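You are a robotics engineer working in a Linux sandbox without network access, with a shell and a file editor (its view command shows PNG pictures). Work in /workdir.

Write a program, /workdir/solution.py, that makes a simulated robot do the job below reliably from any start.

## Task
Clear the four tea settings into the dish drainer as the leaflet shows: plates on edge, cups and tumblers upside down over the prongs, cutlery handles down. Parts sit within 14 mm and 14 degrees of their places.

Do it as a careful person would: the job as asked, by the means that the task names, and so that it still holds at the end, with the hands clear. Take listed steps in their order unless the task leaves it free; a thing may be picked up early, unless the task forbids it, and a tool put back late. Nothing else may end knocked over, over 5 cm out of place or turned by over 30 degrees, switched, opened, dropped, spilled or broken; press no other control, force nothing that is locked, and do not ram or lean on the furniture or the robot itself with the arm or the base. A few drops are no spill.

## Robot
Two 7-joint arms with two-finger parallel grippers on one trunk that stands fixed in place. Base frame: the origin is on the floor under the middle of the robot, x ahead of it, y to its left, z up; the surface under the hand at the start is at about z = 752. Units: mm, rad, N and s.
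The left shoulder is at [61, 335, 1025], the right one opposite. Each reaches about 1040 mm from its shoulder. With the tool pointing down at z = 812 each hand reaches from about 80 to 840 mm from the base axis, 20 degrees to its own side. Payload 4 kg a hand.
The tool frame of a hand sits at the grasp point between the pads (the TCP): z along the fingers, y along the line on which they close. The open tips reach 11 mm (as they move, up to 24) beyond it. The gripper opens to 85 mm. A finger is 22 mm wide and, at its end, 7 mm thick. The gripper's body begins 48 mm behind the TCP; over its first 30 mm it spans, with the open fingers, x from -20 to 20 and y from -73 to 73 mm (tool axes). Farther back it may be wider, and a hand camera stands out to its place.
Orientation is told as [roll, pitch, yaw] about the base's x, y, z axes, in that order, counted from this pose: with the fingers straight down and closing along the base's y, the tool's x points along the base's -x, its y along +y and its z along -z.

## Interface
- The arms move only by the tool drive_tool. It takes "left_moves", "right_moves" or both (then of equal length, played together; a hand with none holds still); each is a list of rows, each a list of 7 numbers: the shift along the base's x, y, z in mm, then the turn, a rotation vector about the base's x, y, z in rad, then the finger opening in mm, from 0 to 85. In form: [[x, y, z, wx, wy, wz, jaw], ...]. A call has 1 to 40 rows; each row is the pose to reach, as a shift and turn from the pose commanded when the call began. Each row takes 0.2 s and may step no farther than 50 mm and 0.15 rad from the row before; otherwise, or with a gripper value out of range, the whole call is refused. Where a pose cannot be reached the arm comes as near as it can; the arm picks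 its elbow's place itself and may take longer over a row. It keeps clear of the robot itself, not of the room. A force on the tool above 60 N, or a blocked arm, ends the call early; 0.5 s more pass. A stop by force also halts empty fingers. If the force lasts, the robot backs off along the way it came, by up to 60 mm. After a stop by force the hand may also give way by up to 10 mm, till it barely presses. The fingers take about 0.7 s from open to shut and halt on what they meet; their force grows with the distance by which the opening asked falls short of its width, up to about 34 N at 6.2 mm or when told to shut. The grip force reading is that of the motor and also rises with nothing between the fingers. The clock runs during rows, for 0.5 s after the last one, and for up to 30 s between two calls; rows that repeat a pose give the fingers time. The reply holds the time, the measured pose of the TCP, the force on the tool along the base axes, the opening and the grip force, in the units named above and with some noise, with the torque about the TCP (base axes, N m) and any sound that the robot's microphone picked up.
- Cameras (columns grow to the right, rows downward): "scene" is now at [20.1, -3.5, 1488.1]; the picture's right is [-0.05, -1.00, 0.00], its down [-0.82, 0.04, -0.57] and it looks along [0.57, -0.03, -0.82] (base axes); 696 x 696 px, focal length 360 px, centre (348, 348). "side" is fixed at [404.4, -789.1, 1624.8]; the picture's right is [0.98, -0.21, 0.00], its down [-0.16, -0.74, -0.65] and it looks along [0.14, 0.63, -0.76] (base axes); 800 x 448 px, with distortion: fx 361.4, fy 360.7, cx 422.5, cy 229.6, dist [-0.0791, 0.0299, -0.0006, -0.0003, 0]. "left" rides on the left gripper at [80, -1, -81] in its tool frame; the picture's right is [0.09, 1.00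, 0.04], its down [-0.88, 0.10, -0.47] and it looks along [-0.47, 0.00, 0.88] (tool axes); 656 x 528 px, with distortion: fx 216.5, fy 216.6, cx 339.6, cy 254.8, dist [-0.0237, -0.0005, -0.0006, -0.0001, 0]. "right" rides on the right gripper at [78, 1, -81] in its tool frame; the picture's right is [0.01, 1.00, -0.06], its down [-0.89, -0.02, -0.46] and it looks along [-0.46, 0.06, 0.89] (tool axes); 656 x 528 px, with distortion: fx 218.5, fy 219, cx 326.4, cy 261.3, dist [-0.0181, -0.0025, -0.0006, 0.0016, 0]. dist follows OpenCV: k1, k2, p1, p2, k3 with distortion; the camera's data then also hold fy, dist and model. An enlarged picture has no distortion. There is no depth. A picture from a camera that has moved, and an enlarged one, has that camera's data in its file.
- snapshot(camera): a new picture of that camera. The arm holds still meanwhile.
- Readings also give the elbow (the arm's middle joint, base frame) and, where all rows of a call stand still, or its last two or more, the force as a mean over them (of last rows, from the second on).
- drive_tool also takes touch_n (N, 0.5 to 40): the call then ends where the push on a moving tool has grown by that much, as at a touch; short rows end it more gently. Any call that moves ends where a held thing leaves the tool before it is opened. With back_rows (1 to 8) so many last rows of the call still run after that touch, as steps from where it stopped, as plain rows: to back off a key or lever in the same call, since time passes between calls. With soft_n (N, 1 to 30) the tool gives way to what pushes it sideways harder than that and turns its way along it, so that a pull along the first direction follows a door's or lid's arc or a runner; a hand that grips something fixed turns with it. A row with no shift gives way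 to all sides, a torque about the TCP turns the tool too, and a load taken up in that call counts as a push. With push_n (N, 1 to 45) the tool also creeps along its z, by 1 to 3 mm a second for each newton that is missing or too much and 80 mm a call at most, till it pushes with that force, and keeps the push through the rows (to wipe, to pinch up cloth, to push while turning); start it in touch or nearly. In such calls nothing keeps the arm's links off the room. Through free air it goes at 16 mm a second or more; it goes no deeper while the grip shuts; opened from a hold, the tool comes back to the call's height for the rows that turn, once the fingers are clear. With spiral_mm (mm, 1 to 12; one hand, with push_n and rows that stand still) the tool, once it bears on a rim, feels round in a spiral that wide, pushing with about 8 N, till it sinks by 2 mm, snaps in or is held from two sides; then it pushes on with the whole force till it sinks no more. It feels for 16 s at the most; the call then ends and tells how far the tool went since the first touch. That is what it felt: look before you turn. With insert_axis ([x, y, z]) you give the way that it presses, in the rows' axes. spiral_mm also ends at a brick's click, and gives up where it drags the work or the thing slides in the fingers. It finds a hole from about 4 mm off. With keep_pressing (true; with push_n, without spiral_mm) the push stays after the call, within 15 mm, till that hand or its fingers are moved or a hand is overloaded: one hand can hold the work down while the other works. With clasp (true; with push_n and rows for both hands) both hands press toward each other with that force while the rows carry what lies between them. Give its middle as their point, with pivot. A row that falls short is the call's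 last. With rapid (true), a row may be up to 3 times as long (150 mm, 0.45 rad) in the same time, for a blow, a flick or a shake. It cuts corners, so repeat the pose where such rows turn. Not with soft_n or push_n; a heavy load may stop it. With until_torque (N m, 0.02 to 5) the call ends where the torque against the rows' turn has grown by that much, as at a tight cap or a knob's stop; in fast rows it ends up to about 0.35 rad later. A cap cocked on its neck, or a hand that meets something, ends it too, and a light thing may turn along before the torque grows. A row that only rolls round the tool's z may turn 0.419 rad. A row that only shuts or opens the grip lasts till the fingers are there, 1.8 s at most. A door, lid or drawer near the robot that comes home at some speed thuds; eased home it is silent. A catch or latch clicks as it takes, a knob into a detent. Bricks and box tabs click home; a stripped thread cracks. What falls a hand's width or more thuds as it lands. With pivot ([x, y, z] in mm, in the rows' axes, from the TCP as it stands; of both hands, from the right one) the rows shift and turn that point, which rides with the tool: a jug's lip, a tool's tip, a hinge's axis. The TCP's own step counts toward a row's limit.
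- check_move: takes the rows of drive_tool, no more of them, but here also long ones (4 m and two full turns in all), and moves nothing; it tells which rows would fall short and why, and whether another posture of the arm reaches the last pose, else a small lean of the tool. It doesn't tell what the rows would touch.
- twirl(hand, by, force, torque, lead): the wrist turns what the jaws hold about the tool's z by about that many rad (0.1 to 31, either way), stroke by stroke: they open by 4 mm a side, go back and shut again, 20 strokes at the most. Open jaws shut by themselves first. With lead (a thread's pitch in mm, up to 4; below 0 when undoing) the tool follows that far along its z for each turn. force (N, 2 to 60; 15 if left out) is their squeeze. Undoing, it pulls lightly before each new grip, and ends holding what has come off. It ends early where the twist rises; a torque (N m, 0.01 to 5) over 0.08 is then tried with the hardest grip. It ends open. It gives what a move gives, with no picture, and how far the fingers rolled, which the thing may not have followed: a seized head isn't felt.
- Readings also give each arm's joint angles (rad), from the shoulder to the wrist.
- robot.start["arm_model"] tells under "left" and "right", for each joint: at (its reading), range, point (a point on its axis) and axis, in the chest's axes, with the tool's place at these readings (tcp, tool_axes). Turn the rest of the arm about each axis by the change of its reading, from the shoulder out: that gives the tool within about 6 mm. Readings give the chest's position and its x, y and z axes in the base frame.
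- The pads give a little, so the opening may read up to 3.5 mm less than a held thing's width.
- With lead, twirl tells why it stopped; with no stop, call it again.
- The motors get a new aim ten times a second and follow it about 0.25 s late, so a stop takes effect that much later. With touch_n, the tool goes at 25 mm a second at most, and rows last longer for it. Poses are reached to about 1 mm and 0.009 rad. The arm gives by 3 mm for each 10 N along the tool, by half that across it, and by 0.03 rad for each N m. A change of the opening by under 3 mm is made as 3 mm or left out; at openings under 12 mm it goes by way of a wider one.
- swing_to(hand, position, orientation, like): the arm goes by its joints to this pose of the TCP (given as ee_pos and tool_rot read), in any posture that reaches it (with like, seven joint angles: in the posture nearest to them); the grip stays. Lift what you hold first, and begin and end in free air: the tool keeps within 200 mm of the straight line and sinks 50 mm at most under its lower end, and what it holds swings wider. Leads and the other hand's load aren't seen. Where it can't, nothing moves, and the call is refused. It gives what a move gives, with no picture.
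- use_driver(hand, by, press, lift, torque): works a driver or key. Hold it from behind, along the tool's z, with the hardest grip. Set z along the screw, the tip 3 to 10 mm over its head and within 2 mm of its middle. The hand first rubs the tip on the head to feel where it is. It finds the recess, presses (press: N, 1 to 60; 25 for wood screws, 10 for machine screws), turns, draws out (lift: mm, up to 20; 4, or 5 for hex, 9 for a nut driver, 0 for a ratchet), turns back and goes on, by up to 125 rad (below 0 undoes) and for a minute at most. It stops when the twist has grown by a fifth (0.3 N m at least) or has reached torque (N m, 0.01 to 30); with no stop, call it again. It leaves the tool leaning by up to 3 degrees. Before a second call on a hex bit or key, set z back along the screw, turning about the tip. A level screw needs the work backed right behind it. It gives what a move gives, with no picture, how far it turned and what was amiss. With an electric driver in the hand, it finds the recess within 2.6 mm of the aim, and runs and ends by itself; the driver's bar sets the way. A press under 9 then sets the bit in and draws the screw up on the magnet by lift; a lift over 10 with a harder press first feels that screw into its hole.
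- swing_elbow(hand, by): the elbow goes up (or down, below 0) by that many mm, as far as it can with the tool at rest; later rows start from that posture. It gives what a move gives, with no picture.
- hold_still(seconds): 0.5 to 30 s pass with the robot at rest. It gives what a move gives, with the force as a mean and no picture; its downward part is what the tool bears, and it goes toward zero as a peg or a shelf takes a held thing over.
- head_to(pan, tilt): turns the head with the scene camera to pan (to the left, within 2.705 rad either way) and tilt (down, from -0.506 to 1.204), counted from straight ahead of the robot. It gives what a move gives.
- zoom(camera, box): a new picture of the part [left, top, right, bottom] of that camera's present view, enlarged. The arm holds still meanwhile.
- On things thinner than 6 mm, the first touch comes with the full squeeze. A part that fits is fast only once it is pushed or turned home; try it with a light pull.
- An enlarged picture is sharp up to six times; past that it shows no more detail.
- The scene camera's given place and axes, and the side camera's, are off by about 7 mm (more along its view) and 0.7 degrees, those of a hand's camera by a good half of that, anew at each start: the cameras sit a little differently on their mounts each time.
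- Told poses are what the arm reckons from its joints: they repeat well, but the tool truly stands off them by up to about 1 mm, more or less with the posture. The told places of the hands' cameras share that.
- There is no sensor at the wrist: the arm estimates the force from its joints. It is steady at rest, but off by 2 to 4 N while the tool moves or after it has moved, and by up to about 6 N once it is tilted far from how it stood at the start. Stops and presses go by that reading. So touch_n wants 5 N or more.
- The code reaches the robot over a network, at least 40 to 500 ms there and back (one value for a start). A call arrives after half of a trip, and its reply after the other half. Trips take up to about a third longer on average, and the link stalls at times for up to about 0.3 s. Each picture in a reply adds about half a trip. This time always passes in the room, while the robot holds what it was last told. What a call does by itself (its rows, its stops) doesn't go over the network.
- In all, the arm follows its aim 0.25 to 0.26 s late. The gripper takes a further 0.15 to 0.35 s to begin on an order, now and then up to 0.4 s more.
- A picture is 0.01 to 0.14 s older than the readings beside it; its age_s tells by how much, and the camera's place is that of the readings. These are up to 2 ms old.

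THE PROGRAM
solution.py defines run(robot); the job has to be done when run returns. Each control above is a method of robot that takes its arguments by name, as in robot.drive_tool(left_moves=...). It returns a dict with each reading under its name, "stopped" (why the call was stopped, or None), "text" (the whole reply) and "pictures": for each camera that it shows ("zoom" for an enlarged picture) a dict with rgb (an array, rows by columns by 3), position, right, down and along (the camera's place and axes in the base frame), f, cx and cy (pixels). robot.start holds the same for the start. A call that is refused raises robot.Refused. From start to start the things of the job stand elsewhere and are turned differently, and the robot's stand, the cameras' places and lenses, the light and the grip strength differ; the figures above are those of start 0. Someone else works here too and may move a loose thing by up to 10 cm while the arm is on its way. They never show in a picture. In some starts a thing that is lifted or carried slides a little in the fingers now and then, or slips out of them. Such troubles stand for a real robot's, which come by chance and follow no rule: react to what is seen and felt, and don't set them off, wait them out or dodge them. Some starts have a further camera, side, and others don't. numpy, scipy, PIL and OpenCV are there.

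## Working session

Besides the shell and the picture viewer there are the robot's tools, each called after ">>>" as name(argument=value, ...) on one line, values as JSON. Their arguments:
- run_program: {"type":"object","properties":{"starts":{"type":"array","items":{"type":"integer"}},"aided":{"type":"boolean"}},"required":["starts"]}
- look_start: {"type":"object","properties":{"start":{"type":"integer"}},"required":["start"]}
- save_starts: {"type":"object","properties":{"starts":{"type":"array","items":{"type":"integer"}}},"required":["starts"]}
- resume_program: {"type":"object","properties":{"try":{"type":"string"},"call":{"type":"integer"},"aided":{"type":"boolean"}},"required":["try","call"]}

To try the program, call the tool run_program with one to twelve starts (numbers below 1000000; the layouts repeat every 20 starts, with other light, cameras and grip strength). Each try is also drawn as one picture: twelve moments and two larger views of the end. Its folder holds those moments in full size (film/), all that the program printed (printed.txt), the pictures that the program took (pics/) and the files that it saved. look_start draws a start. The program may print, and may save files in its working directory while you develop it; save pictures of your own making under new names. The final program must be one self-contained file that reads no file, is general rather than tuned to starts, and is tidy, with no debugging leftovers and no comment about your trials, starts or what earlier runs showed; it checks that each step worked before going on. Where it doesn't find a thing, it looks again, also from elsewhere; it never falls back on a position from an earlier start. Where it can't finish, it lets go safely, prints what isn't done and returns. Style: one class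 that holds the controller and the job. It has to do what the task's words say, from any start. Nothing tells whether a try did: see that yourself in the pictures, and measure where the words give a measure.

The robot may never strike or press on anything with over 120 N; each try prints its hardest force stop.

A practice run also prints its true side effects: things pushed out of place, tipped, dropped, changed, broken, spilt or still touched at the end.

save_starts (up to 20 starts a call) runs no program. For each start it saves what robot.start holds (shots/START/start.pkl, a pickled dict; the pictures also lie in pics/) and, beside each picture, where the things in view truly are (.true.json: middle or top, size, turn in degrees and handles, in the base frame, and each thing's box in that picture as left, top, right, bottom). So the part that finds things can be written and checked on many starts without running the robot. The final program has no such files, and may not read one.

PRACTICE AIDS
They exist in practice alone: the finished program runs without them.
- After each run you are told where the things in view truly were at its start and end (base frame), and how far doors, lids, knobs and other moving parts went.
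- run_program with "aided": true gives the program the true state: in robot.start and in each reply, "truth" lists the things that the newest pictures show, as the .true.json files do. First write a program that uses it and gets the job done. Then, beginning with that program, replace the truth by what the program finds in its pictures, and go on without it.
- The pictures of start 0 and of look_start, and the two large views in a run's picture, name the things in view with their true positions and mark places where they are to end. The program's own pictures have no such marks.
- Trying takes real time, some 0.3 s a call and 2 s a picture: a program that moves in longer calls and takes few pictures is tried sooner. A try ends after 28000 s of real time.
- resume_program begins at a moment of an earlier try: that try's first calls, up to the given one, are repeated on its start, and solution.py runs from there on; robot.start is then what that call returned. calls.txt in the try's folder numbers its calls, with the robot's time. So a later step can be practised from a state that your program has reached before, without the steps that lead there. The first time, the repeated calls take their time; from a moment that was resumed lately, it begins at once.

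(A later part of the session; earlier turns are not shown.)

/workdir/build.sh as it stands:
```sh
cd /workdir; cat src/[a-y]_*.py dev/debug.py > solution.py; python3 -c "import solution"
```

```bash
cd /workdir; cat src/e_find.py; cat dev/debug.py dev/drops.py
```

```text
    # ------------------------------------------------------------ finding the things

    def freedom(self, kind, frame, shifts, turns, pivot=None):
        """The shifts and turns open to a thing at this pose: about a pivot, or else its middle and the base's axes."""
        pivot = pose(carry(frame, self.scale * middle_of(kind))) if pivot is None else pivot
        return Record(pivot=inverse(frame) @ pivot, spread=np.r_[shifts, turns])

    def candidates(self, views, thing, poses, count):
        """The best few of many rough poses, each fitted to the views."""
        self.mask(views, thing)
        kind, poses = thing.kind, poses.reshape(-1, 4, 4)
        if not len(poses):
            return []
        blur = 2.0 if kind in CUTLERY else 3.0
        scores = np.concatenate([self.match(views, kind, part, blur).score
                                 for part in np.array_split(poses, len(poses) // 1500 + 1)])
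        marks = carry(poses, [(-20, 0, 0), (20, 0, 0)] if kind in CUTLERY else [(0, 0, 0), (0, 0, 40)])
        found = []
        while len(found) < count and scores.max() > 0.15:
            best = np.argmax(scores)
            found.append(self.fit(views, kind, poses[best], self.freedom(kind, poses[best], (4, 4, 0), (0, 0, 0.07)), 2))
            scores[length(marks - marks[best], axis=2).max(1) < (7 if kind in CUTLERY else 14)] = 0
        return found

    def assign(self, views, things, found, least=FOUND):
        """Gives the things the free candidate poses that match best, each hiding what it covers from the next."""
        while True:
            offers = []
            for thing in {thing.kind: thing for thing in things if thing.pose is None and found[thing.kind]}.values():
                self.mask(views, thing)
                poses = np.array(found[thing.kind])
                room = self.gap(carry(poses, self.scale * middle_of(thing.kind)[None]), 0, self.solids())
                scores = self.match(views, thing.kind, poses, 1.2).score * (room > 12 * (thing.kind in VESSELS))
                offers.append((scores.max(), thing, poses[np.argmax(scores)]))
            score, thing, place = max(offers, key=lambda offer: offer[0], default=(0, None, None))
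            if score < least:
                return
            thing.pose, thing.votes = place, 0.0
            if thing.kind == "cup":
                self.spot_handle(views, thing)
            self.report("found", thing, score)  # DEBUG

    def forget(self, thing):
        thing.last, thing.pose, thing.place = self.middle(thing), None, None

    def unseen(self, kinds):
        return [thing for thing in self.things if thing.kind in kinds and thing.pose is None and thing.last is None]

    def look_from_above(self, hand, target, distance, margin, sight=(0.0, -0.1)):
        """A view of a target from a hand that has gone over it."""
        hinge = np.cross(target - self.arm[hand].points[0], EZ)
        options = list(product((0, 15, 30, 45), (0, 70), range(0, 360, 20)))
        ways = np.array([self.viewpoint(hand, target, distance + more,
                                        turn(hinge, lean * DEG) @ turn(EZ, spin * DEG) @ DOWN, sight)
                         for lean, more, spin in options])
        free = self.hand_gap(hand, ways, 85, self.solids()) > 35
        plan = self.choose(hand, ways[:, None], np.where(free, np.array(options) @ [0.06, 0.03, 0], np.inf))
        if not plan:
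            raise RuntimeError(f"the {hand} hand can't get over the place to be looked at")
        self.jaw[hand] = 85.0
        self.travel(plan)
        self.drive(hand, self.aim[hand], rest=3)
        return self.look(hand, target, margin)

    def nearer_hand(self, point):
        return "left" if point[1] > 0 else "right"

    def refit(self, views, thing, freedom, others=None):
        """Moves a thing to the best match near its pose or near other rough ones; tells whether there is one."""
        self.mask(views, thing)
        fitted = [self.fit(views, thing.kind, [thing.pose] * (1 if others is None else 4), freedom)]
        if others is not None:
            others = others.reshape(-1, 4, 4)
            seeds = others[np.argsort(-self.match(views, thing.kind, others, 1.5).score)[:5]]
            fitted.append(self.fit(views, thing.kind, seeds, freedom, 1.5))
        scores = self.match(views, thing.kind, np.array(fitted)).score - 0.06 * np.arange(len(fitted))
        old = thing.pose  # DEBUG
        if scores.max() > FOUND:
            thing.pose = fitted[np.argmax(scores)]
            if thing.kind == "cup":
                self.spot_handle(views, thing)
        self.report("refit" if others is None else "FIT", thing, scores.max(), "d", difference(old @ pose(middle_of(thing.kind)), thing.pose @ pose(middle_of(thing.kind))) / [1, 1, 1, DEG, DEG, DEG], *([] if others is None else [np.argmax(scores)] + ["%.2f" % self.match([v], thing.kind, thing.pose[None]).score[0] for v in views]))  # DEBUG
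        return scores.max() > FOUND

    def review(self, views, target):
        """Corrects the places of the target and of the things in good view near it; forgets those that are gone."""
        near = [thing for thing in self.things if self.is_waiting(thing) and thing is not target
                and length(self.middle(thing) - views[0].pose[:3, 3]) < (380 if thing.kind in ROUND else 330)]
        for thing in near + [target] * (target.pose is not None):
            self.mask(views, thing)
            if thing is target or self.match(views, thing.kind, thing.pose[None]).shown[0] > 0.7:
                spin = 0.05 * (thing.kind in CUTLERY or abs(thing.pose[2, 2]) < 0.9)
                if not self.refit(views, thing, self.freedom(thing.kind, thing.pose, (5, 5, 0), (0, 0, spin))):
                    self.forget(thing)

    def find_crockery(self):
        """Looks from the head for the plates, cups and tumblers that have not been seen yet."""
        for hand in HANDS:
            self.park(hand, (370, 480))
        views, found = [], {kind: [] for kind in ROUND}
        for side in (-1, 1):
            places = self.grid(self.rack @ pose((side * 440, 0, 0)), 230, 310, 5)
            views.append(self.look("scene", places[::10, ::10], 50))
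            for thing in {thing.kind: thing for thing in self.unseen(ROUND)}.values():
                found[thing.kind] += self.candidates(views[-1:], thing, pose(places), 7)
            self.assign(views[-1:], self.unseen(ROUND), found)

    def find_cutlery(self, plate):
        """Looks closely at a plate for the pieces of cutlery that have not been seen yet."""
        centre = self.middle(plate)
        hand = self.nearer_hand(centre)
        view = self.look_from_above(hand, centre, 210, 85)
        self.review([self.look(hand, centre + SIDE[hand] * 80 * EY, 190)], plate)
        if plate.pose is None:
            return
        spins = plate.pose @ pose(rotation=turn(EZ, np.arange(0, 360, 3) * DEG))[:, None]
        offsets = np.array(list(product(np.arange(-12, 13, 4), np.arange(-40, 41, 2.5), [0])))
        pieces = list({thing.kind: thing for thing in self.unseen(CUTLERY)}.values())
        found = {piece.kind: self.candidates([view], piece, spins @ pose(
            offsets + self.scale * HEIGHT_ON_PLATE[piece.kind] * EZ, turn(EY, 2 * DEG)), 4) for piece in pieces}
        self.assign([view], pieces, found)

    def resting_poses(self, view, kind, spot):
        """Rough poses of a thing that lies level round a spot, where the view shows its colour."""
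        if kind in CUTLERY:
            offsets = np.array(list(product(np.arange(-128, 129, 8), np.arange(-129, 130, 3), [HEIGHT_ASTRAY])))
            poses = [(np.arange(0, 360, 4), pose(offsets[length(offsets, axis=1) < 135]))]
        else:
            offsets, (radius, height) = self.grid(np.eye(4), 140, 140, 5).reshape(-1, 3), ROUND[kind].mouth
            lying = pose(offsets + self.scale * np.array([-height / 2, 0, radius - 1]), turn(EY, 90 * DEG))
            poses = [(np.zeros(1), pose(offsets))] + [(np.arange(0, 180, 10), lying)] * (kind in VESSELS)
        poses = np.concatenate([(pose(spot, turn(EZ, spins * DEG))[:, None] @ shifts).reshape(-1, 4, 4)
                                for spins, shifts in poses])
        if kind in CUTLERY:
            return poses
        middles = np.array_split(carry(poses, self.scale * middle_of(kind)), 8)
        colour = cv2.blur(view.maps[kind] * (view.clear > 0), (25, 25))
        return poses[np.concatenate([self.sample(view, colour, part[None])[0] for part in middles]) > 0.2]

    def flipped(self, kind, poses):
        centre = pose(self.scale * middle_of(kind))
        return poses @ centre @ pose(rotation=turn(EX, np.pi)) @ inverse(centre)

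    def settle(self, views, kind, rough):
        """The poses, either way up and at any height and tilt, that fit a rough one from the first view best."""
        centre, sight = pose(self.scale * middle_of(kind)), unit(views[0].pose[:3, 3] - rough[:3, 3])
        tilts = np.array(list(product(np.arange(-16, 17, 4), *[np.arange(-4, 5) * 0.13] * 2, [0])))
        tried = nudged(rough @ centre, np.c_[tilts[:, :1] * sight, tilts[:, 1:]]) @ inverse(centre)
        for poses in (tried, self.flipped(kind, tried)):
            seeds = poses[np.argsort(-self.match(views, kind, poses, 2.0).score)[:4]]
            turns = (0.2 if kind in CUTLERY else 0.08, 0.08, 0.05 * (kind in CUTLERY))
            yield self.fit(views, kind, seeds, self.freedom(kind, seeds[0], (4, 4, 4), turns, seeds[0] @ centre), 2)

    def search_around(self, thing, spot, least):
        """Looks from three sides for a thing that lies in any way near a spot on the table or in the drainer."""
        kind, hand, spot = thing.kind, self.nearer_hand(spot), np.r_[spot[:2], self.table]
        views = [self.look_from_above(hand, spot + 20 * EZ, 240, 160, sight) for sight in SIGHTS]
        self.log("SEARCH", kind, self.things.index(thing) if 0 else [t is thing for t in self.things].index(True), self.nview, spot)  # DEBUG
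        self.review(views, thing)
        found = []
        for level in (0, 30, 65):
            self.mask(views, thing)
            for rough in self.candidates(views[:1], thing, self.resting_poses(views[0], kind, spot + level * EZ), 8):
                found += self.settle(views, kind, rough)
            self.assign(views, [thing], {kind: found}, CERTAIN)
            if thing.pose is not None:
                return
        self.assign(views, [thing], {kind: found}, least)

    def search(self, thing):
        """Looks for a thing round its last place, then where such things stand, then all over the table."""
        if thing.last is not None:
            self.attempt(self.search_around, thing, thing.last, SURE)
        if thing.pose is None and thing.kind in ROUND and thing.last is None:
            self.find_crockery()
        for plate in self.things:
            if thing.pose is None and thing.last is None and plate.kind == "plate" and self.is_waiting(plate):
                self.find_cutlery(plate)
        spots = carry(self.rack, list(product((-520, -320, -110, 110, 320, 520), (-80, 120, 300), [0])))
        spots = [spot for spot in spots if self.gap(spot[None] + 30 * EZ, 0, self.furniture) > 60]
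        for spot in sorted(spots, key=lambda spot: length(spot - (0 if thing.last is None else thing.last))):
            if thing.pose is None:
                self.attempt(self.search_around, thing, spot, (SURE + CERTAIN) / 2)
        if thing.pose is None:
            thing.tries += TRIES // 2
            raise RuntimeError(f"a {thing.kind} is nowhere to be seen")

    @staticmethod
    def is_waiting(thing):
        return thing.pose is not None and thing.place is None

    def is_in_drainer(self, thing):
        return bool(np.all(np.abs(carry(inverse(self.rack), self.middle(thing)))[:2] < self.scale * TRAY[1, :2]))

    def check_drainer(self, hand):
        """Looks whether the drainer still stands where it did, and follows it with its load if it does not."""
        drainer = Record(kind="drainer", pose=self.rack)
        corners = carry(self.rack, list(product(*TRAY.T)))
        views = [self.look("scene", corners, 100)]
        self.mask(views, drainer)
        before = self.match(views, "drainer", self.rack[None], 2.0)
        self.log("  drainer %.2f %.2f" % (before.score[0], before.shown[0]))  # DEBUG
        if before.score[0] > SURE:
            return
        views.append(self.look(hand, corners, 100))
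        changes = product(*[np.arange(-108, 109, 4)] * 2, [0], [0], [0], np.arange(-24, 25, 2) * DEG)
        found = self.candidates(views, drainer, nudged(self.rack, np.array(list(changes))), 3)
        scores = self.match(views, "drainer", np.array([self.rack] + found)).score
        self.log("  drainer search", scores * 100)  # DEBUG
        if scores.max() > max(FOUND, scores[0] + 0.2):
            shift = found[np.argmax(scores) - 1] @ inverse(self.rack)
            self.rack = shift @ self.rack
            for thing in self.things:
                if thing.place is not None:
                    thing.pose = shift @ thing.pose
            raise RuntimeError("the drainer has been moved")

    def take_bearings(self):
        """Finds the drainer and the things, and sets the head's camera right by what the hands saw."""
        for hand in HANDS:
            self.park(hand)
        sightings = self.calibrate()
        self.find_leaflet()
        self.find_crockery()
        rough = [(thing, self.middle(thing)) for thing in self.things if thing.pose is not None]
        for plate in self.things:
            if plate.kind == "plate" and plate.pose is not None:
                self.find_cutlery(plate)
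        view = self.view_of("scene", self.lens["scene"])
        for thing, point in rough:
            if thing.pose is not None and 0 < length(self.middle(thing) - point) < 20:
                fine = carry(inverse(self.rack), self.middle(thing)) / self.scale
                sightings.append((view, fine[None], self.project(view, point[None])))
        misfit = self.adjust(sightings)
        self.log("rack", self.rack[:3, 3], self.scale, "misfit %.2f" % misfit, len(sightings))  # DEBUG

    def log(self, *words):
        if not hasattr(self, "logfile"):
            self.logfile = open("log.txt", "w"); np.set_printoptions(precision=1, suppress=True, linewidth=200)
        print("%4.0f" % self.state["clock"], *words, file=self.logfile, flush=True)

    def true_pose(self, kind, near):
        best = None
        for t in getattr(self, "seen", []):
            if kind in t["name"]:
                d = length(np.array(t["centre"]) - near)
                if d < 60 and (best is None or d < best[0]): best = (d, t)

    def report(self, what, thing, score, *more):
        c = carry(thing.pose, self.scale * (middle_of(thing.kind) + [10.2 * (thing.kind == "cup"), 0, 1.1 * (thing.kind == "plate")]))
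        t = self.true_pose(thing.kind, c)
        tilt = np.arccos(np.clip(thing.pose[2, 2], -1, 1)) / DEG
        yaw = np.arctan2(thing.pose[1, 0], thing.pose[0, 0]) / DEG
        self.log("  v%d" % getattr(self, "nview", 0), what, thing.kind, "%.2f" % score, c.round(), "y%.0f t%.0f" % (yaw, tilt),
                 *(("| err", c - t["centre"], "y%.0f t%s" % (t["yaw"], t.get("tilt", 0)), {k: v for k, v in t.items() if k not in ("name", "centre", "size", "yaw", "tilt", "box", "foot_top_z", "handles")} or "", unit(np.array(t["centre"]) - t["handles"][0]) / DEG - thing.pose[:3, 0] / DEG if thing.kind in CUTLERY and "handles" in t else "") if t else ()), *more)

    def keep_view(self, camera, picture):
        import pickle
        self.nview = getattr(self, "nview", 0) + 1
        with open("views.pkl", "ab") as f:
            pickle.dump(dict(n=self.nview, camera=camera, picture={k: v for k, v in picture.items() if k != "rgb"}, truth=self.seen,
                             state={k: v for k, v in self.state.items() if k not in ("pictures", "truth", "text", "arm_model")},
                             things=self.things, held=self.held, rack=self.rack, scale=self.scale, table=self.table, grey=self.grey,
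                             err=self.camera_error, furniture=self.furniture, mount=self.mount), f)

    def trouble(self, trouble):
        if self.state["clock"] > 3300: raise ValueError("practice time is up")


_print = print
def print(*a, **k):
    if a[0] != "Trouble:": _print(*a, **k)


def run(robot):
    import traceback
    d = Dishwasher(robot)
    try:
        d.clear_table()
    except Exception:
        d.log(traceback.format_exc()); print(traceback.format_exc()[-600:])


class Dropper:
    """Practice only: lets go of carried things at random moments."""
    def __init__(s, robot):
        s.r = robot; s.left = None; s.was = None
        s.rng = np.random.default_rng(int(robot.start["pictures"]["scene"]["rgb"].sum()))
    def __getattr__(s, k): return getattr(s.r, k)
    def arm(s):
        t = s.d.held["left"] or s.d.held["right"]
        if t is not None and s.was is None:
            p = CHANCE[t.kind] * (1 if t.tries == 0 else 0.25)
            s.left = int(s.rng.integers(4, 45)) + 9 * (t.kind == "plate") if s.rng.random() < p else None
        if t is None: s.left = None
        s.was = t
    def shut(s, h):
        s.left = None; s.was = None
        r = s.r.drive_tool(**{h + "_moves": [[0.] * 6 + [min(85, s.d.held[h].width + 12)]] * 2 + [[0.] * 7]})
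        s.d.log("DROP", s.d.held[h].kind, carry(inverse(s.d.rack), r[h + "_ee_pos"]).round())
        return dict(r, stopped="the held thing left the tool")
    def drive_tool(s, **k):
        s.arm(); h = "left" if "left_moves" in k else "right"; rows = k[h + "_moves"]
        if s.left is not None and s.d.held[h] and "touch_n" not in k:
            if s.left < len(rows):
                rows = [r[:6] + [r[6] if i < s.left else min(85, s.d.held[h].width + 12)] for i, r in enumerate(rows[:s.left + 3])]
                s.r.drive_tool(**{h + "_moves": rows}); return s.shut(h)
            s.left -= len(rows)
        return s.r.drive_tool(**k)
    def swing_to(s, **k):
        s.arm(); r = s.r.swing_to(**k); h = k["hand"]
        if s.left is not None and s.d.held[h] and not r["stopped"]:
            s.left -= 15
            if s.left < 0: return s.shut(h)
        return r


CHANCE = dict(spoon=.5, fork=.5, plate=.15, cup=.5, tumbler=.4)


def run(robot):
    import traceback
    r = Dropper(robot); d = r.d = Dishwasher(r)
    try:
        d.clear_table()
    except Exception:
        d.log(traceback.format_exc()); print(traceback.format_exc()[-600:])
```

```bash
cd /workdir; cat src/f_handle.py
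```

```text
    # ------------------------------------------------------------- grips and places

    def grips(self, kind):
        """The ways to hold a thing: the tool's pose in the thing's frame, the width, the opening and a cost."""
        s, grips = self.scale, []

        def add(style, tips, z, y, width, jaw, cost, **more):
            for flip in (1, -1):
                tool = pose(np.array(tips) - self.tip(width) * z, axes(z, flip * np.cross(y, z)))
                grips.append(Record(style=style, tool=tool, width=width, jaw=jaw, cost=cost, **more))

        if kind in CUTLERY:
            end, width, _ = s * CUTLERY[kind].max(0)
            for face, tilt, at, depth, jaw in product((1, -1), (0, -12, 12, -24, 24), (-12, -3, -21, 6, -33, -45),
                                                      (10, 7.5, 5, 2, -1), (19, 14)):
                z = turn(EY, tilt * DEG) @ (-face * EZ)
                spine = np.array([at, 0, np.interp(at, *CUTLERY[kind].T[::2]) - 0.5 * face])
                add("handle" if depth > 6 else "shallow", spine + depth * z, z, EY, 6, jaw,
                    abs(tilt) / 20 + abs(at + 12) / 15 + (10 - depth) / 3 + (19 - jaw) / 8)
            for tilt in (0, -15, 15, -30, 30):
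                z = turn(EY, tilt * DEG) @ -EX
                for jaw in (44, 2 * width + 10):
                    add("head", (end - 21, 0, -2 if kind == "fork" else 2.5) + 9 * z, z, EY, 2 * width, jaw,
                        abs(tilt) / 15 + (44 - jaw) / 10)
        elif kind in VESSELS:
            (mouth, height), foot = s * np.array(ROUND[kind].mouth), s * ROUND[kind].foot[0]
            ends = (("mouth", height - 13, mouth + 0.3, 0), ("foot", 15, foot + 1.3, 180))
            for (style, level, radius, flip), spin, tilt in product(ends, range(0, 180, 15), range(-90, 91, 15)):
                y = heading(spin * DEG)
                z = turn(y, (flip + tilt) * DEG) @ -EZ
                if (kind == "tumbler" or 45 <= spin <= 135) and (style == "mouth" or abs(tilt) <= 45):
                    for play, depth in ((20, 10), (20, 5), (12, 10), (7, 5)):
                        add(style, level * EZ + depth * z, z, y, 2 * radius, 2 * radius + play,
                            min((tilt / 25) ** 2, 3) + (20 - play) / 8 + (10 - depth) / 3)
        else:
            for spin in np.arange(0, 360, 10) * DEG:
                out = heading(spin)
                y, z = self.brim_axes(out, BRIM_SLOPE)
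                add("brim", self.pinch_point(out) + self.tip(4) * z, z, y, 4, 18, 0.0)
                for tilt, jaw in ((45 * DEG, 22), (60 * DEG, 22), (72 * DEG, 34), (84 * DEG, 34)):
                    y, z = self.brim_axes(out, tilt)
                    depth = (15.5 - 10 * np.cos(tilt)) / np.sin(tilt) + self.tip(4) - self.tip(jaw)
                    add("rim", s * (74.7 * out + 17 * EZ) - (jaw / 2 - 2) * y + depth * z, z, y, 4, jaw,
                        (tilt / DEG - 52) ** 2 / 500, out=out, tilt=tilt)
        return grips

    @staticmethod
    def brim_axes(out, tilt):
        """For fingers that come at a plate's rim at this tilt: the way to the lower one and the way they point."""
        return np.sin(tilt) * out - np.cos(tilt) * EZ, -np.cos(tilt) * out - np.sin(tilt) * EZ

    def pinch_point(self, out, short=0.0):
        """Where the TCP is on a plate whose brim lies flat between the pads."""
        y, z = self.brim_axes(out, BRIM_SLOPE)
        return 9.3 * EZ + 13.1 * y - (self.scale * 74.7 + 13.3 + short) * z

    def places(self, kind, spins=(0,)):
        """The poses in which a thing is to end, for each of its four places and each turn about its axis."""
        s = self.scale
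        if kind in CUTLERY:
            spots = [(u - OFFSET_IN_HOLE, HOLE_V[kind], HOLE_FLOOR + CUTLERY[kind][-1, 0]) for u in HOLE_U]
            rotation = axes(-EX, EZ)
        elif kind == "plate":
            spots, rotation = [(u - 9.3, SLOT_V, SLOT_Z) for u in SLOT_U], axes(EX, EZ)
        else:
            spots, rotation = [(PRONG_U[kind], v, RACK_FLOOR + ROUND[kind].mouth[1]) for v in PRONG_V], axes(-EZ, EX)
        return self.rack @ pose(s * np.array(spots)[:, None], rotation @ turn(EZ, spins))

    def free_place(self, hand, kind):
        """The place that this hand fills next: slots from the left, else the farthest that it reaches well."""
        taken = [thing.place for thing in self.things if thing.kind == kind]
        free = [place for place in range(4) if place not in taken]
        first = kind == "plate" or (hand == "left") == (kind in CUTLERY)
        return free[0] if first else free[-1]

    def placing_ways(self, hand, thing, grip, width):
        """The ways down to the next free place for a thing held like this, and their costs."""
        kind = thing.kind
        spins = np.arange(0, 360, 10) * DEG if kind in ("plate", "tumbler") else np.zeros(1)
        tools = self.places(kind, spins)[self.free_place(hand, kind)] @ inverse(grip)
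        depth = self.scale * (HOLE_TOP - HOLE_FLOOR if kind in CUTLERY else 78 if kind == "plate"
                              else PRONG_TOP[kind] - RACK_FLOOR)
        ways = np.stack([moved(tools, height * EZ) for height in (depth + (85 if kind not in VESSELS else 60), depth + 12, 0)], 1)
        gaps = self.hand_gap(hand, tools, width + 9, self.solids(thing))
        lean = np.arccos(np.clip(-tools[:, 2, 2], -1, 1))
        costs = np.maximum(0, 10 - gaps) / 3 + 2 * lean ** 2
        return ways, np.where((gaps > 1.5) & (lean < 55 * DEG), costs, np.inf)

    # ------------------------------------------------------------------ picking up

    def plan_pick(self, hand, thing):
        grips = self.grips(thing.kind)
        grips = [grip for grip in grips if (thing.pose @ grip.tool)[2, 2] < -0.6
                 and (grip.style != "rim" or thing.pose[2, 2] > 0.8)]
        if not grips:
            return None
        tools = thing.pose @ np.array([grip.tool for grip in grips])
        near = tools @ pose((0, 0, -42 if thing.kind in VESSELS else -26))
        costs = [grip.cost for grip in grips] + 4 * (1 + tools[:, 2, 2]) * (thing.kind != "plate")
        jaws, solids = np.array([grip.jaw for grip in grips]), self.solids(thing)
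        support = [solid for solid in solids if self.gap(thing.pose[None, :3, 3], 0, [solid]) < 1]
        others = [solid for solid in solids if not any(solid is part for part in support)]
        for jaw in set(jaws):
            same = jaws == jaw
            gaps = np.minimum(*(self.hand_gap(hand, poses[same], jaw, others) for poses in (tools, near)))
            touching = (gaps < 1) | (self.hand_gap(hand, tools[same], jaw, support) < 0)
            wanted = 1 if thing.kind in CUTLERY else 14
            costs[same] += np.where(touching, np.inf, np.maximum(0, wanted - gaps) / 3)
        if thing.kind == "cup":
            placing = self.placing_ways(hand, thing, inverse(tools) @ thing.pose, grips[0].width)[1]
            costs += np.minimum(placing, 6) * [grip.style == "foot" for grip in grips]
        lifted = moved(tools, np.array([self.lift(thing, grip)[-1] for grip in grips]))
        plan = self.choose(hand, np.stack([moved(near, 55 * EZ), near, tools, lifted], 1), costs)
        if plan:
            plan.grip = grips[plan.index]
        return plan

    def pick(self, thing):
        """Picks a thing up and returns the hand that holds it."""
        hand = self.nearer_hand(self.middle(thing))
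        for again in (False, True):
            plan = self.plan_pick(hand, thing) or self.plan_pick(OTHER[hand], thing)
            if not plan:
                raise RuntimeError(f"no hand gets at a {thing.kind}")
            hand = plan.hand
            change = difference(self.aim[hand], plan.way[0])
            if not again or length(change[:3]) > 25 or length(change[3:]) > 0.3:
                self.jaw[hand] = 85.0
                self.travel(plan)
                self.drive(hand, self.aim[hand])
                self.check_place(hand, thing)
        grip = plan.grip
        self.log("pick", hand, grip.style, "cost %.1f" % plan.cost, "z", plan.way[2][:3, 2], "jaw %.0f" % grip.jaw, plan.q)  # DEBUG
        self.grip(hand, grip.jaw, rest=0)
        self.drive(hand, thing.pose @ grip.tool @ inverse(plan.way[2]) @ plan.way[1], stride=25, rest=1)
        self.check_place(hand, thing)
        target = thing.pose @ grip.tool
        if length(target[:3, 3] - plan.way[2][:3, 3]) > 12 or not self.descend(hand, target):
            self.drive(hand, *plan.way[1::-1])
            raise RuntimeError(f"the fingers did not get round a {thing.kind}")
        if grip.style == "shallow":
            self.drive(hand, moved(target, -7 * EZ), stride=2, touch_n=7)
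            self.drive(hand, moved(self.tool(hand), 0.7 * EZ))
        width = self.grip(hand, 0)
        self.log("gripped %.1f" % width, "want %.1f" % grip.width, self.state[hand + "_force"])  # DEBUG
        if width < grip.width - 4 or width < 2 or (grip.style != "rim" and width > grip.width + 4):
            self.grip(hand, grip.jaw)
            self.drive(hand, *plan.way[1::-1])
            raise RuntimeError(f"the grip missed a {thing.kind}")
        tool = self.aim[hand]
        rising = moved(tool, np.array(self.lift(thing, grip)))
        thing.grip = self.pinched_plate(grip) if grip.style == "rim" else inverse(tool) @ thing.pose
        thing.width, thing.place, self.held[hand] = grip.width, None, thing
        self.drive(hand, *rising[:-1], stride=12)
        self.drive(hand, rising[-1], stride=30)
        return hand

    def check_place(self, hand, thing):
        """Looks at a thing that the hand is about to take, and at its neighbours."""
        known = [other for other in self.things if other.pose is not None]
        cameras = [hand] + ["scene"] * self.is_in_drainer(thing)
        self.review([self.look(camera, self.middle(thing), 130 if thing.kind == "plate" else 90)
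                     for camera in cameras], thing)
        for other in known:
            if other.pose is None:
                raise RuntimeError(f"a {other.kind} is no longer where it was")

    def descend(self, hand, *targets):
        """Goes gently through poses; tells whether the tool got to the last one before it touched anything."""
        self.drive(hand, *targets, stride=5, touch_n=8)
        return length(self.tool(hand)[:3, 3] - targets[-1][:3, 3]) < 2.8

    @staticmethod
    def lift(thing, grip):
        """The shifts that lift a thing; a lying plate first rises about its far side till it is between the pads."""
        shifts = [4 * EZ]
        if grip.style == "rim":
            shifts = [125 * (np.sin(a) * EZ + (np.cos(a) - 1) * thing.pose[:3, :3] @ grip.out)
                      for a in np.linspace(0, grip.tilt - 20 * DEG, 5)[1:]]
        return shifts + [shifts[-1] + 12 * EZ, shifts[-1] + 95 * EZ]

    def pinched_plate(self, grip):
        """The pose in the tool frame that a plate takes when it is lifted by its rim."""
        z = self.brim_axes(grip.out, BRIM_SLOPE)[1]
        return inverse(pose(self.pinch_point(grip.out, -10 * (grip.tilt > 80 * DEG)), axes(z, grip.tool[:3, 0])))

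    def look_at(self, thing, *cameras):
        return [self.look(camera, self.middle(thing), 70 if thing.kind in VESSELS else 100) for camera in cameras]

    def check_grip(self, hand, *cameras):
        """Looks at a held thing and corrects how it sits in the fingers; a large turn spoils the plan made for it."""
        thing = self.held[hand]
        self.drive(hand, self.aim[hand])
        kind, expected = thing.kind, thing.pose
        pads = self.tool(hand) @ pose((0, 0, self.tip(thing.width) - 9))
        changes = product(range(-10, 11, 5), [0], range(-8, 13, 4), (-0.08, 0, 0.08), np.arange(-14, 15) * 5 * DEG, [0])
        slid = pads @ nudged(np.eye(4), np.array(list(changes))) @ inverse(pads) @ expected
        if thing.last is not None and kind != "plate":
            slid = np.r_[slid, self.flipped(kind, slid)]
        freedom = self.freedom(kind, expected, (2.5, 0.6, 2.5), (0.016, 0.06, 0.015), pads)
        self.refit(self.look_at(thing, *cameras, "scene"), thing, freedom, slid)
        thing.pose = self.nearest_twin(kind, thing.pose, expected)
        thing.grip = inverse(self.tool(hand)) @ thing.pose
        if length(difference(expected, thing.pose)[3:]) > 15 * DEG:
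            raise RuntimeError(f"a {kind} has turned in the fingers")

    # ---------------------------------------------------------------- handing over

    def receiving_grips(self, giver):
        """Up to three grips for the other hand that keep clear of the giver, each with its plan for the place."""
        thing, taker = self.held[giver], OTHER[giver]
        balls = self.hand_balls(giver, thing.width + 14)
        giving = carry(inverse(thing.grip), balls[:, :3])
        clear, offers, chosen = [], [], []
        for grip in self.grips(thing.kind):
            if grip.style in ("head", "foot") and grip.jaw > grip.width + 15:
                own = self.hand_balls(taker, grip.jaw)
                apart = length(carry(grip.tool, own[:, :3])[:, None] - giving, axis=2) - own[:, 3:] - balls[:, 3]
                grip.cost += max(0, 16 - apart.min()) / 6
                clear += [grip] * bool(apart.min() > 3)
        clear = sorted(clear, key=lambda grip: grip.cost)[:160]
        for grip in clear:
            ways, costs = self.placing_ways(taker, thing, inverse(grip.tool), grip.width)
            offers += [(grip, way, cost + grip.cost) for way, cost in zip(ways, costs) if np.isfinite(cost)]
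        while offers and len(chosen) < 3:
            grips, ways, costs = zip(*offers)
            plan = self.choose(taker, ways, costs, effort=0.0)
            if not plan:
                break
            chosen.append((grips[plan.index], plan))
            offers = [offer for offer in offers if offer[0] is not grips[plan.index]]
        return chosen or [(grip, Record(cost=0.0, q=self.joints(taker))) for grip in clear[:3]]

    def meeting_at(self, spot, giver, grip, placing):
        """The best way for both hands to meet over a spot, as low as they can, with the taker in this grip."""
        thing, taker = self.held[giver], OTHER[giver]
        giving, back = inverse(thing.grip), pose((0, 0, -70))
        tools = {giver: np.array([giving, giving @ back]), taker: np.array([grip.tool @ back, grip.tool])}
        across = SIDE[giver] * (grip.tool[:3, 2] - giving[:3, 2])
        centre = pose(self.scale * middle_of(thing.kind), axes(across, giving[:3, 1]))
        yaw, tilt, roll = np.transpose(list(product((0, -25 * SIDE[giver]), (0, -25, 25), range(0, 360, 30)))) * DEG
        poses = pose(spot + 150 * EZ, turn(EZ, yaw) @ turn(EX, tilt) @ turn(EY, roll) @ axes(EY, EX)) @ inverse(centre)
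        solids, low = self.solids(), np.ones(len(poses), bool)
        for rise in (0, 40, 40, 35, 35):
            poses[low, 2, 3] += rise
            gaps = [self.hand_gap(hand, poses[low, None] @ tools[hand], 70, solids).min(1) for hand in HANDS]
            low[low] = np.min(gaps + [self.gap(poses[low, None, :3, 3], 60, solids)], 0) < 35
        poses, postures = poses[~low], {}
        sideways = np.abs((poses @ giving)[:, :3, 1] @ unit(spot + 200 * EZ - self.lens["scene"]["position"]))
        costs = placing.cost + (poses[:, 2, 3] - spot[2] - 150) / 70
        costs += 8 * np.maximum(0, 0.5 - sideways) * (thing.kind in CUTLERY)
        for hand in HANDS:
            postures[hand], more = self.best_postures(hand, poses[:, None] @ tools[hand], 1.0)
            costs += more
        costs += 0.6 * np.abs(postures[taker] - placing.q).max(1)
        return [Record(cost=costs[k], grip=grip,
                       plans={hand: Record(hand=hand, way=poses[k] @ tools[hand], q=postures[hand][k]) for hand in HANDS})
                for k in np.argsort(costs)[:1] if np.isfinite(costs[k])]

    def plan_meeting(self, giver):
        """Plans a hand-over, beside the drainer if that can be: what falls between its pegs can't be got out."""
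        offers, meetings = self.receiving_grips(giver), []
        for order, (u, v) in enumerate(((335, 30), (320, -60), (250, -60), (0, -60))):
            spot = carry(self.rack, (-SIDE[giver] * u, v, 0))
            meetings += [meeting for offer in offers for meeting in self.meeting_at(spot, giver, *offer)]
            if any(meeting.cost < 7 + 2 * order for meeting in meetings):
                break
        if not meetings:
            raise RuntimeError(f"a {self.held[giver].kind} can't be passed to the other hand")
        return min(meetings, key=lambda meeting: meeting.cost + self.variety * self.random.random())

    def hand_over(self, giver):
        """Passes the held thing to the other hand, which takes it by the end that is to be on top."""
        thing, taker = self.held[giver], OTHER[giver]
        meeting = self.plan_meeting(giver)
        grip = meeting.grip
        self.log("meet cost %.1f" % meeting.cost, carry(inverse(self.rack), meeting.plans[taker].way[1][:3, 3]).round(), meeting.plans[giver].q, meeting.plans[taker].q)  # DEBUG
        self.travel(meeting.plans[giver])
        self.jaw[taker] = 85.0
        self.travel(meeting.plans[taker], meeting=True)
        self.drive(taker, self.aim[taker])
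        self.check_grip(giver, giver, taker)
        target = self.nearest_twin(thing.kind, thing.pose, meeting.plans[taker].way[1] @ inverse(grip.tool)) @ grip.tool
        self.drive(taker, target @ pose((0, 0, -36)), jaw=grip.jaw, stride=12)
        reached = self.descend(taker, target)
        width = self.grip(taker, 0) if reached else 0
        self.log("taken %.1f" % width, "want %.1f" % grip.width, self.state[taker + "_force"], self.state[giver + "_force"])  # DEBUG
        if abs(width - grip.width) > 4:
            self.grip(taker, grip.jaw)
            self.drive(taker, meeting.plans[taker].way[0])
            raise RuntimeError(f"the {taker} hand did not get hold of a {thing.kind}")
        self.held[giver], self.held[taker] = None, thing
        thing.grip, thing.width = inverse(self.tool(taker)) @ thing.pose, grip.width
        self.grip(giver, self.opening(giver) + 14)
        self.drive(giver, self.aim[giver] @ pose((0, 0, -70)), stride=25)
        return taker

    @staticmethod
    def nearest_twin(kind, frame, other):
        """A thing's pose; for one that is round all over, turned about its axis to be nearest to another."""
        return pose(frame[:3, 3], axes(frame[:3, 2], other[:3, 0])) if kind in ("plate", "tumbler") else frame
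```

```bash
cd /workdir; cat src/g_place.py
```

```text
    # --------------------------------------------------------------------- placing

    def plan_place(self, hand):
        thing = self.held[hand]
        return self.choose(hand, *self.placing_ways(hand, thing, thing.grip, thing.width))

    def way_in(self, kind, goal, height):
        """The poses by which a thing goes from this height down into its place."""
        above, right = moved(goal, height * EZ), self.rack[:3, 0]
        if kind in VESSELS:
            return np.array([above, moved(goal, -5 * EZ)])
        if kind == "plate":
            return moved(above, np.array([-3 * right, -3 * right - 24 * EZ, -32 * EZ, -(height + 5) * EZ]))
        # Cutlery ends leaning on the hole's rim already, so that it does not topple and roll when let go.
        end = self.scale * CUTLERY[kind][0]
        rim = pose((end[0] + self.scale * (HOLE_TOP - HOLE_FLOOR)) * EX)
        leaning = rim @ pose(self.scale * PLAY_IN_HOLE[kind] * EZ, turn(EY, -LEAN_IN_HOLE)) @ inverse(rim)
        over_hole = carry(above, (end[0], 0, -OFFSET_IN_HOLE)) - carry(above @ leaning, end)
        return np.array([moved(above @ leaning, over_hole), goal @ leaning])

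    def place(self, hand, plan):
        """Lowers the held thing into its place, lets go and looks how it sits."""
        thing = self.held[hand]
        kind, goal = thing.kind, plan.way[2] @ thing.grip
        self.log("place", hand, self.free_place(hand, kind), "cost %.1f" % plan.cost, "z", plan.way[2][:3, 2], plan.q)  # DEBUG
        self.travel(plan)
        self.drive(hand, plan.way[1], stride=25)
        try:
            self.check_grip(hand, hand)
            self.check_drainer(hand)
            way = self.way_in(kind, goal, plan.way[1][2, 3] - plan.way[2][2, 3]) @ inverse(thing.grip)
            self.drive(hand, way[0])
            self.descend(hand, *way[1:])
            self.log("seated at %.1f" % (thing.pose[2, 3] - goal[2, 3]), self.state[hand + "_force"])  # DEBUG
            if thing.pose[2, 3] - goal[2, 3] > 14:
                self.drive(hand, way[0], stride=25)
                raise RuntimeError(f"a {kind} did not go down into its place")
        except RuntimeError:
            self.drive(hand, moved(self.aim[hand], 70 * EZ), stride=25)
            raise
        if kind in ROUND:
            self.drive(hand, moved(self.tool(hand), 1.5 * EZ))
        thing.place = self.free_place(hand, kind)
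        self.let_go(hand)
        if kind in ROUND:
            thing.pose = goal
        self.check_seat(hand, thing)

    def let_go(self, hand):
        self.held[hand] = None
        self.grip(hand, self.opening(hand) + 9)
        self.drive(hand, self.aim[hand] @ pose((0, 0, -35)), stride=18)
        self.drive(hand, moved(self.aim[hand], 45 * EZ))

    def is_seated(self, thing):
        goal = self.places(thing.kind)[thing.place, 0]
        shift = self.middle(thing) - carry(goal, self.scale * middle_of(thing.kind))
        twist = difference(self.nearest_twin(thing.kind, goal, thing.pose), thing.pose)[3:]
        self.log("SEAT", thing.kind, thing.place, shift @ self.rack[:3, :3], twist @ self.rack[:3, :3] / DEG)  # DEBUG
        trust = (1, 1, ROLL_TRUST.get(thing.kind, 1))
        return length(shift) < SEATED_MM and length(twist * trust) < SEATED_RAD

    def loose_poses(self, thing):
        """Rough poses that a thing may have taken in its place."""
        if thing.kind in CUTLERY:
            tries = product([0], (-6, 0, 6), (-9, -3, 3), np.arange(0, 360, 20) * DEG, *[np.arange(-3, 4) / 10] * 2)
            tries = np.array(list(tries))
            spun = nudged(pose(rotation=turn(EX, tries[:, 3])), tries * [1, 1, 1, 0, 1, 1])
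            return self.places(thing.kind)[thing.place, 0] @ spun
        centre = pose(self.scale * middle_of(thing.kind))
        play = (-14, -7, 0, 7, 14)
        shifts = ([0], [0], play) if thing.kind == "plate" else (play, play, [0])
        tries = np.array(list(product(*shifts, *[np.arange(-3, 4) * 0.08] * 2, [0])))
        return thing.pose @ centre @ nudged(np.eye(4), tries) @ inverse(centre)

    def check_seat(self, hand, thing):
        """Measures how a thing sits in its place, from more sides if in doubt; one that sits badly is to do again."""
        views = []
        for sight in ((0.0, 0.2), *SIGHTS[1:]):
            views.append(self.look_from_above(hand, self.middle(thing) + 20 * EZ, 240, 100, sight))
            views += self.look_at(thing, "scene")
            freedom = self.freedom(thing.kind, thing.pose, (3, 3, 1), (0.04, 0.04, 0.1 * (thing.kind in CUTLERY)))
            seen = self.refit(views, thing, freedom, self.loose_poses(thing))
            if seen and self.is_seated(thing):
                return
        thing.place = None
        if not seen:
            self.forget(thing)
        raise RuntimeError(f"a {thing.kind} does not sit in its place")

    def plan_rest(self, hand, side):
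        """Plans to set the held thing on the freest spot on one side of the drainer, as level as the grip allows."""
        thing, solids = self.held[hand], self.solids()
        centre = self.rack @ pose((-side * 350, 20, 0))
        spots = self.grid(centre, 60, 120, 20).reshape(-1, 3)
        room = self.gap(spots[:, None] + 15 * EZ, 0, solids[1:])
        spot = spots[np.argmax(np.minimum(room, 100) - 0.1 * length(spots - centre[:3, 3], axis=1))]
        rests = [np.eye(3)] + [turn(EX, np.pi)] * (thing.kind != "plate")
        hinge, balls = thing.grip[1, :3], self.load_balls(thing)
        ways, costs = [], []
        for rest, tilt, spin in product(rests, range(-60, 61, 10), range(0, 360, 20)):
            tool = pose(rotation=turn(EZ, spin * DEG) @ rest @ turn(hinge, tilt * DEG)) @ inverse(thing.grip)
            points = carry(tool, balls[:, :3])
            tool = moved(tool, spot - np.r_[points.mean(0)[:2], (points[:, 2] - balls[:, 3]).min()])
            ways.append(moved(tool, np.outer((90, 5, -10), EZ)))
            costs.append(abs(tilt) / 4 - rest[2, 2])
        free = self.hand_gap(hand, np.array(ways)[:, 1], thing.width + 9, solids) > 4
        return self.choose(hand, ways, np.where(free, costs, np.inf))

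    def put_down(self, hand):
        """Sets the held thing on the table; a cup or tumbler by choice on the side of the prongs."""
        thing = self.held[hand]
        plan = (thing.kind in VESSELS and self.plan_rest(hand, SIDE["right"])) or self.plan_rest(hand, SIDE[hand])
        if not plan:
            raise RuntimeError(f"there is no room to put a {thing.kind} down")
        self.log("put down", hand, thing.kind)  # DEBUG
        self.travel(plan)
        self.drive(hand, plan.way[1], stride=25)
        self.descend(hand, moved(plan.way[2], -20 * EZ))
        self.drive(hand, moved(self.tool(hand), 1.5 * EZ))
        self.forget(thing)
        self.let_go(hand)

    # --------------------------------------------------------------------- the job

    def holder(self, thing):
        return next((hand for hand in HANDS if self.held[hand] is thing), None)

    def is_covered(self, plate):
        return any(thing.kind in CUTLERY and self.is_waiting(thing)
                   and length(self.middle(thing) - self.middle(plate)) < 80 for thing in self.things)

    def stow(self, thing):
        """Takes a thing to its place, by way of the other hand if need be."""
        if thing.kind == "plate" and self.is_covered(thing):
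            raise RuntimeError("cutlery still lies on a plate")
        hand = self.holder(thing) or self.pick(thing)
        plan = self.plan_place(hand)
        if not plan:
            hand = self.hand_over(hand)
            plan = self.plan_place(hand)
        if not plan:
            self.put_down(hand)
            raise RuntimeError(f"the {hand} hand does not reach the place for a {thing.kind}")
        self.place(hand, plan)

    def attempt(self, action, *arguments):
        """Does an action and tells whether it worked."""
        try:
            action(*arguments)
        except (RuntimeError, self.robot.Refused) as trouble:
            print("Trouble:", trouble)
            self.log("TROUBLE", trouble); self.trouble(trouble)  # DEBUG
            return False
        return True

    def next_thing(self, kinds):
        """What to see to next: a held thing, a lost one, one that lies in the drainer, then the others in turn."""
        def rank(thing):
            if self.holder(thing) or thing.pose is None:
                return (-2 if self.holder(thing) else -1,)
            return not self.is_in_drainer(thing), thing.tries // 3, KINDS.index(thing.kind), thing.pose[1, 3] < 0, thing.pose[0, 3]

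        return min((thing for thing in self.things if thing.place is None and thing.tries < TRIES
                    and (thing.kind in kinds or thing.pose is None)), key=rank, default=None)

    def stow_all(self, kinds):
        """Stows all things of these kinds; one that keeps failing in the hand is put down and taken afresh."""
        failures = 0
        while thing := self.next_thing(kinds):
            self.log("=====", thing.kind, thing.tries)  # DEBUG
            self.variety = np.clip(thing.tries / 2 - 0.5, 0, 2.5)
            worked = self.attempt(self.search if thing.pose is None else self.stow, thing)
            thing.tries += not worked
            failures = failures + 1 if self.holder(thing) else 0
            if failures > 2 or (failures and thing.tries >= TRIES):
                self.attempt(self.put_down, self.holder(thing))

    def inspect(self, kinds):
        """Looks again at the stowed things of these kinds; tells whether all still sit in their places."""
        hand = "right" if kinds[-1] in VESSELS else "left"
        stowed = sorted((thing for thing in self.things if thing.kind in kinds and thing.place is not None),
                        key=lambda thing: (thing.kind, thing.place))
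        self.log("===== inspect")  # DEBUG
        self.attempt(self.park, OTHER[hand])
        return all([self.attempt(self.check_seat, hand, thing) for thing in stowed])

    def clear_table(self):
        if any(self.attempt(self.take_bearings) for _ in range(3)):
            for step in LEAFLET_STEPS:
                self.stow_all(step)
                if not self.inspect(step):
                    self.stow_all(step)
        self.finish()

    def finish(self):
        """Empties the hands, takes them clear and tells what is not done."""
        for hand in HANDS:
            for _ in range(3):
                if self.held[hand]:
                    self.attempt(self.put_down, hand)
            self.attempt(self.park, hand)
        undone = [thing.kind for thing in self.things if thing.place is None]
        print("Not in the drainer: " + ", ".join(undone) if undone else "All four settings are in the drainer.")
```

```bash
cd /workdir; rm dev/drops.py; sh build.sh; tail -12 solution.py
```

```text
_print = print
def print(*a, **k):
    if a[0] != "Trouble:": _print(*a, **k)


def run(robot):
    import traceback
    d = Dishwasher(robot)
    try:
        d.clear_table()
    except Exception:
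        d.log(traceback.format_exc()); print(traceback.format_exc()[-600:])
```

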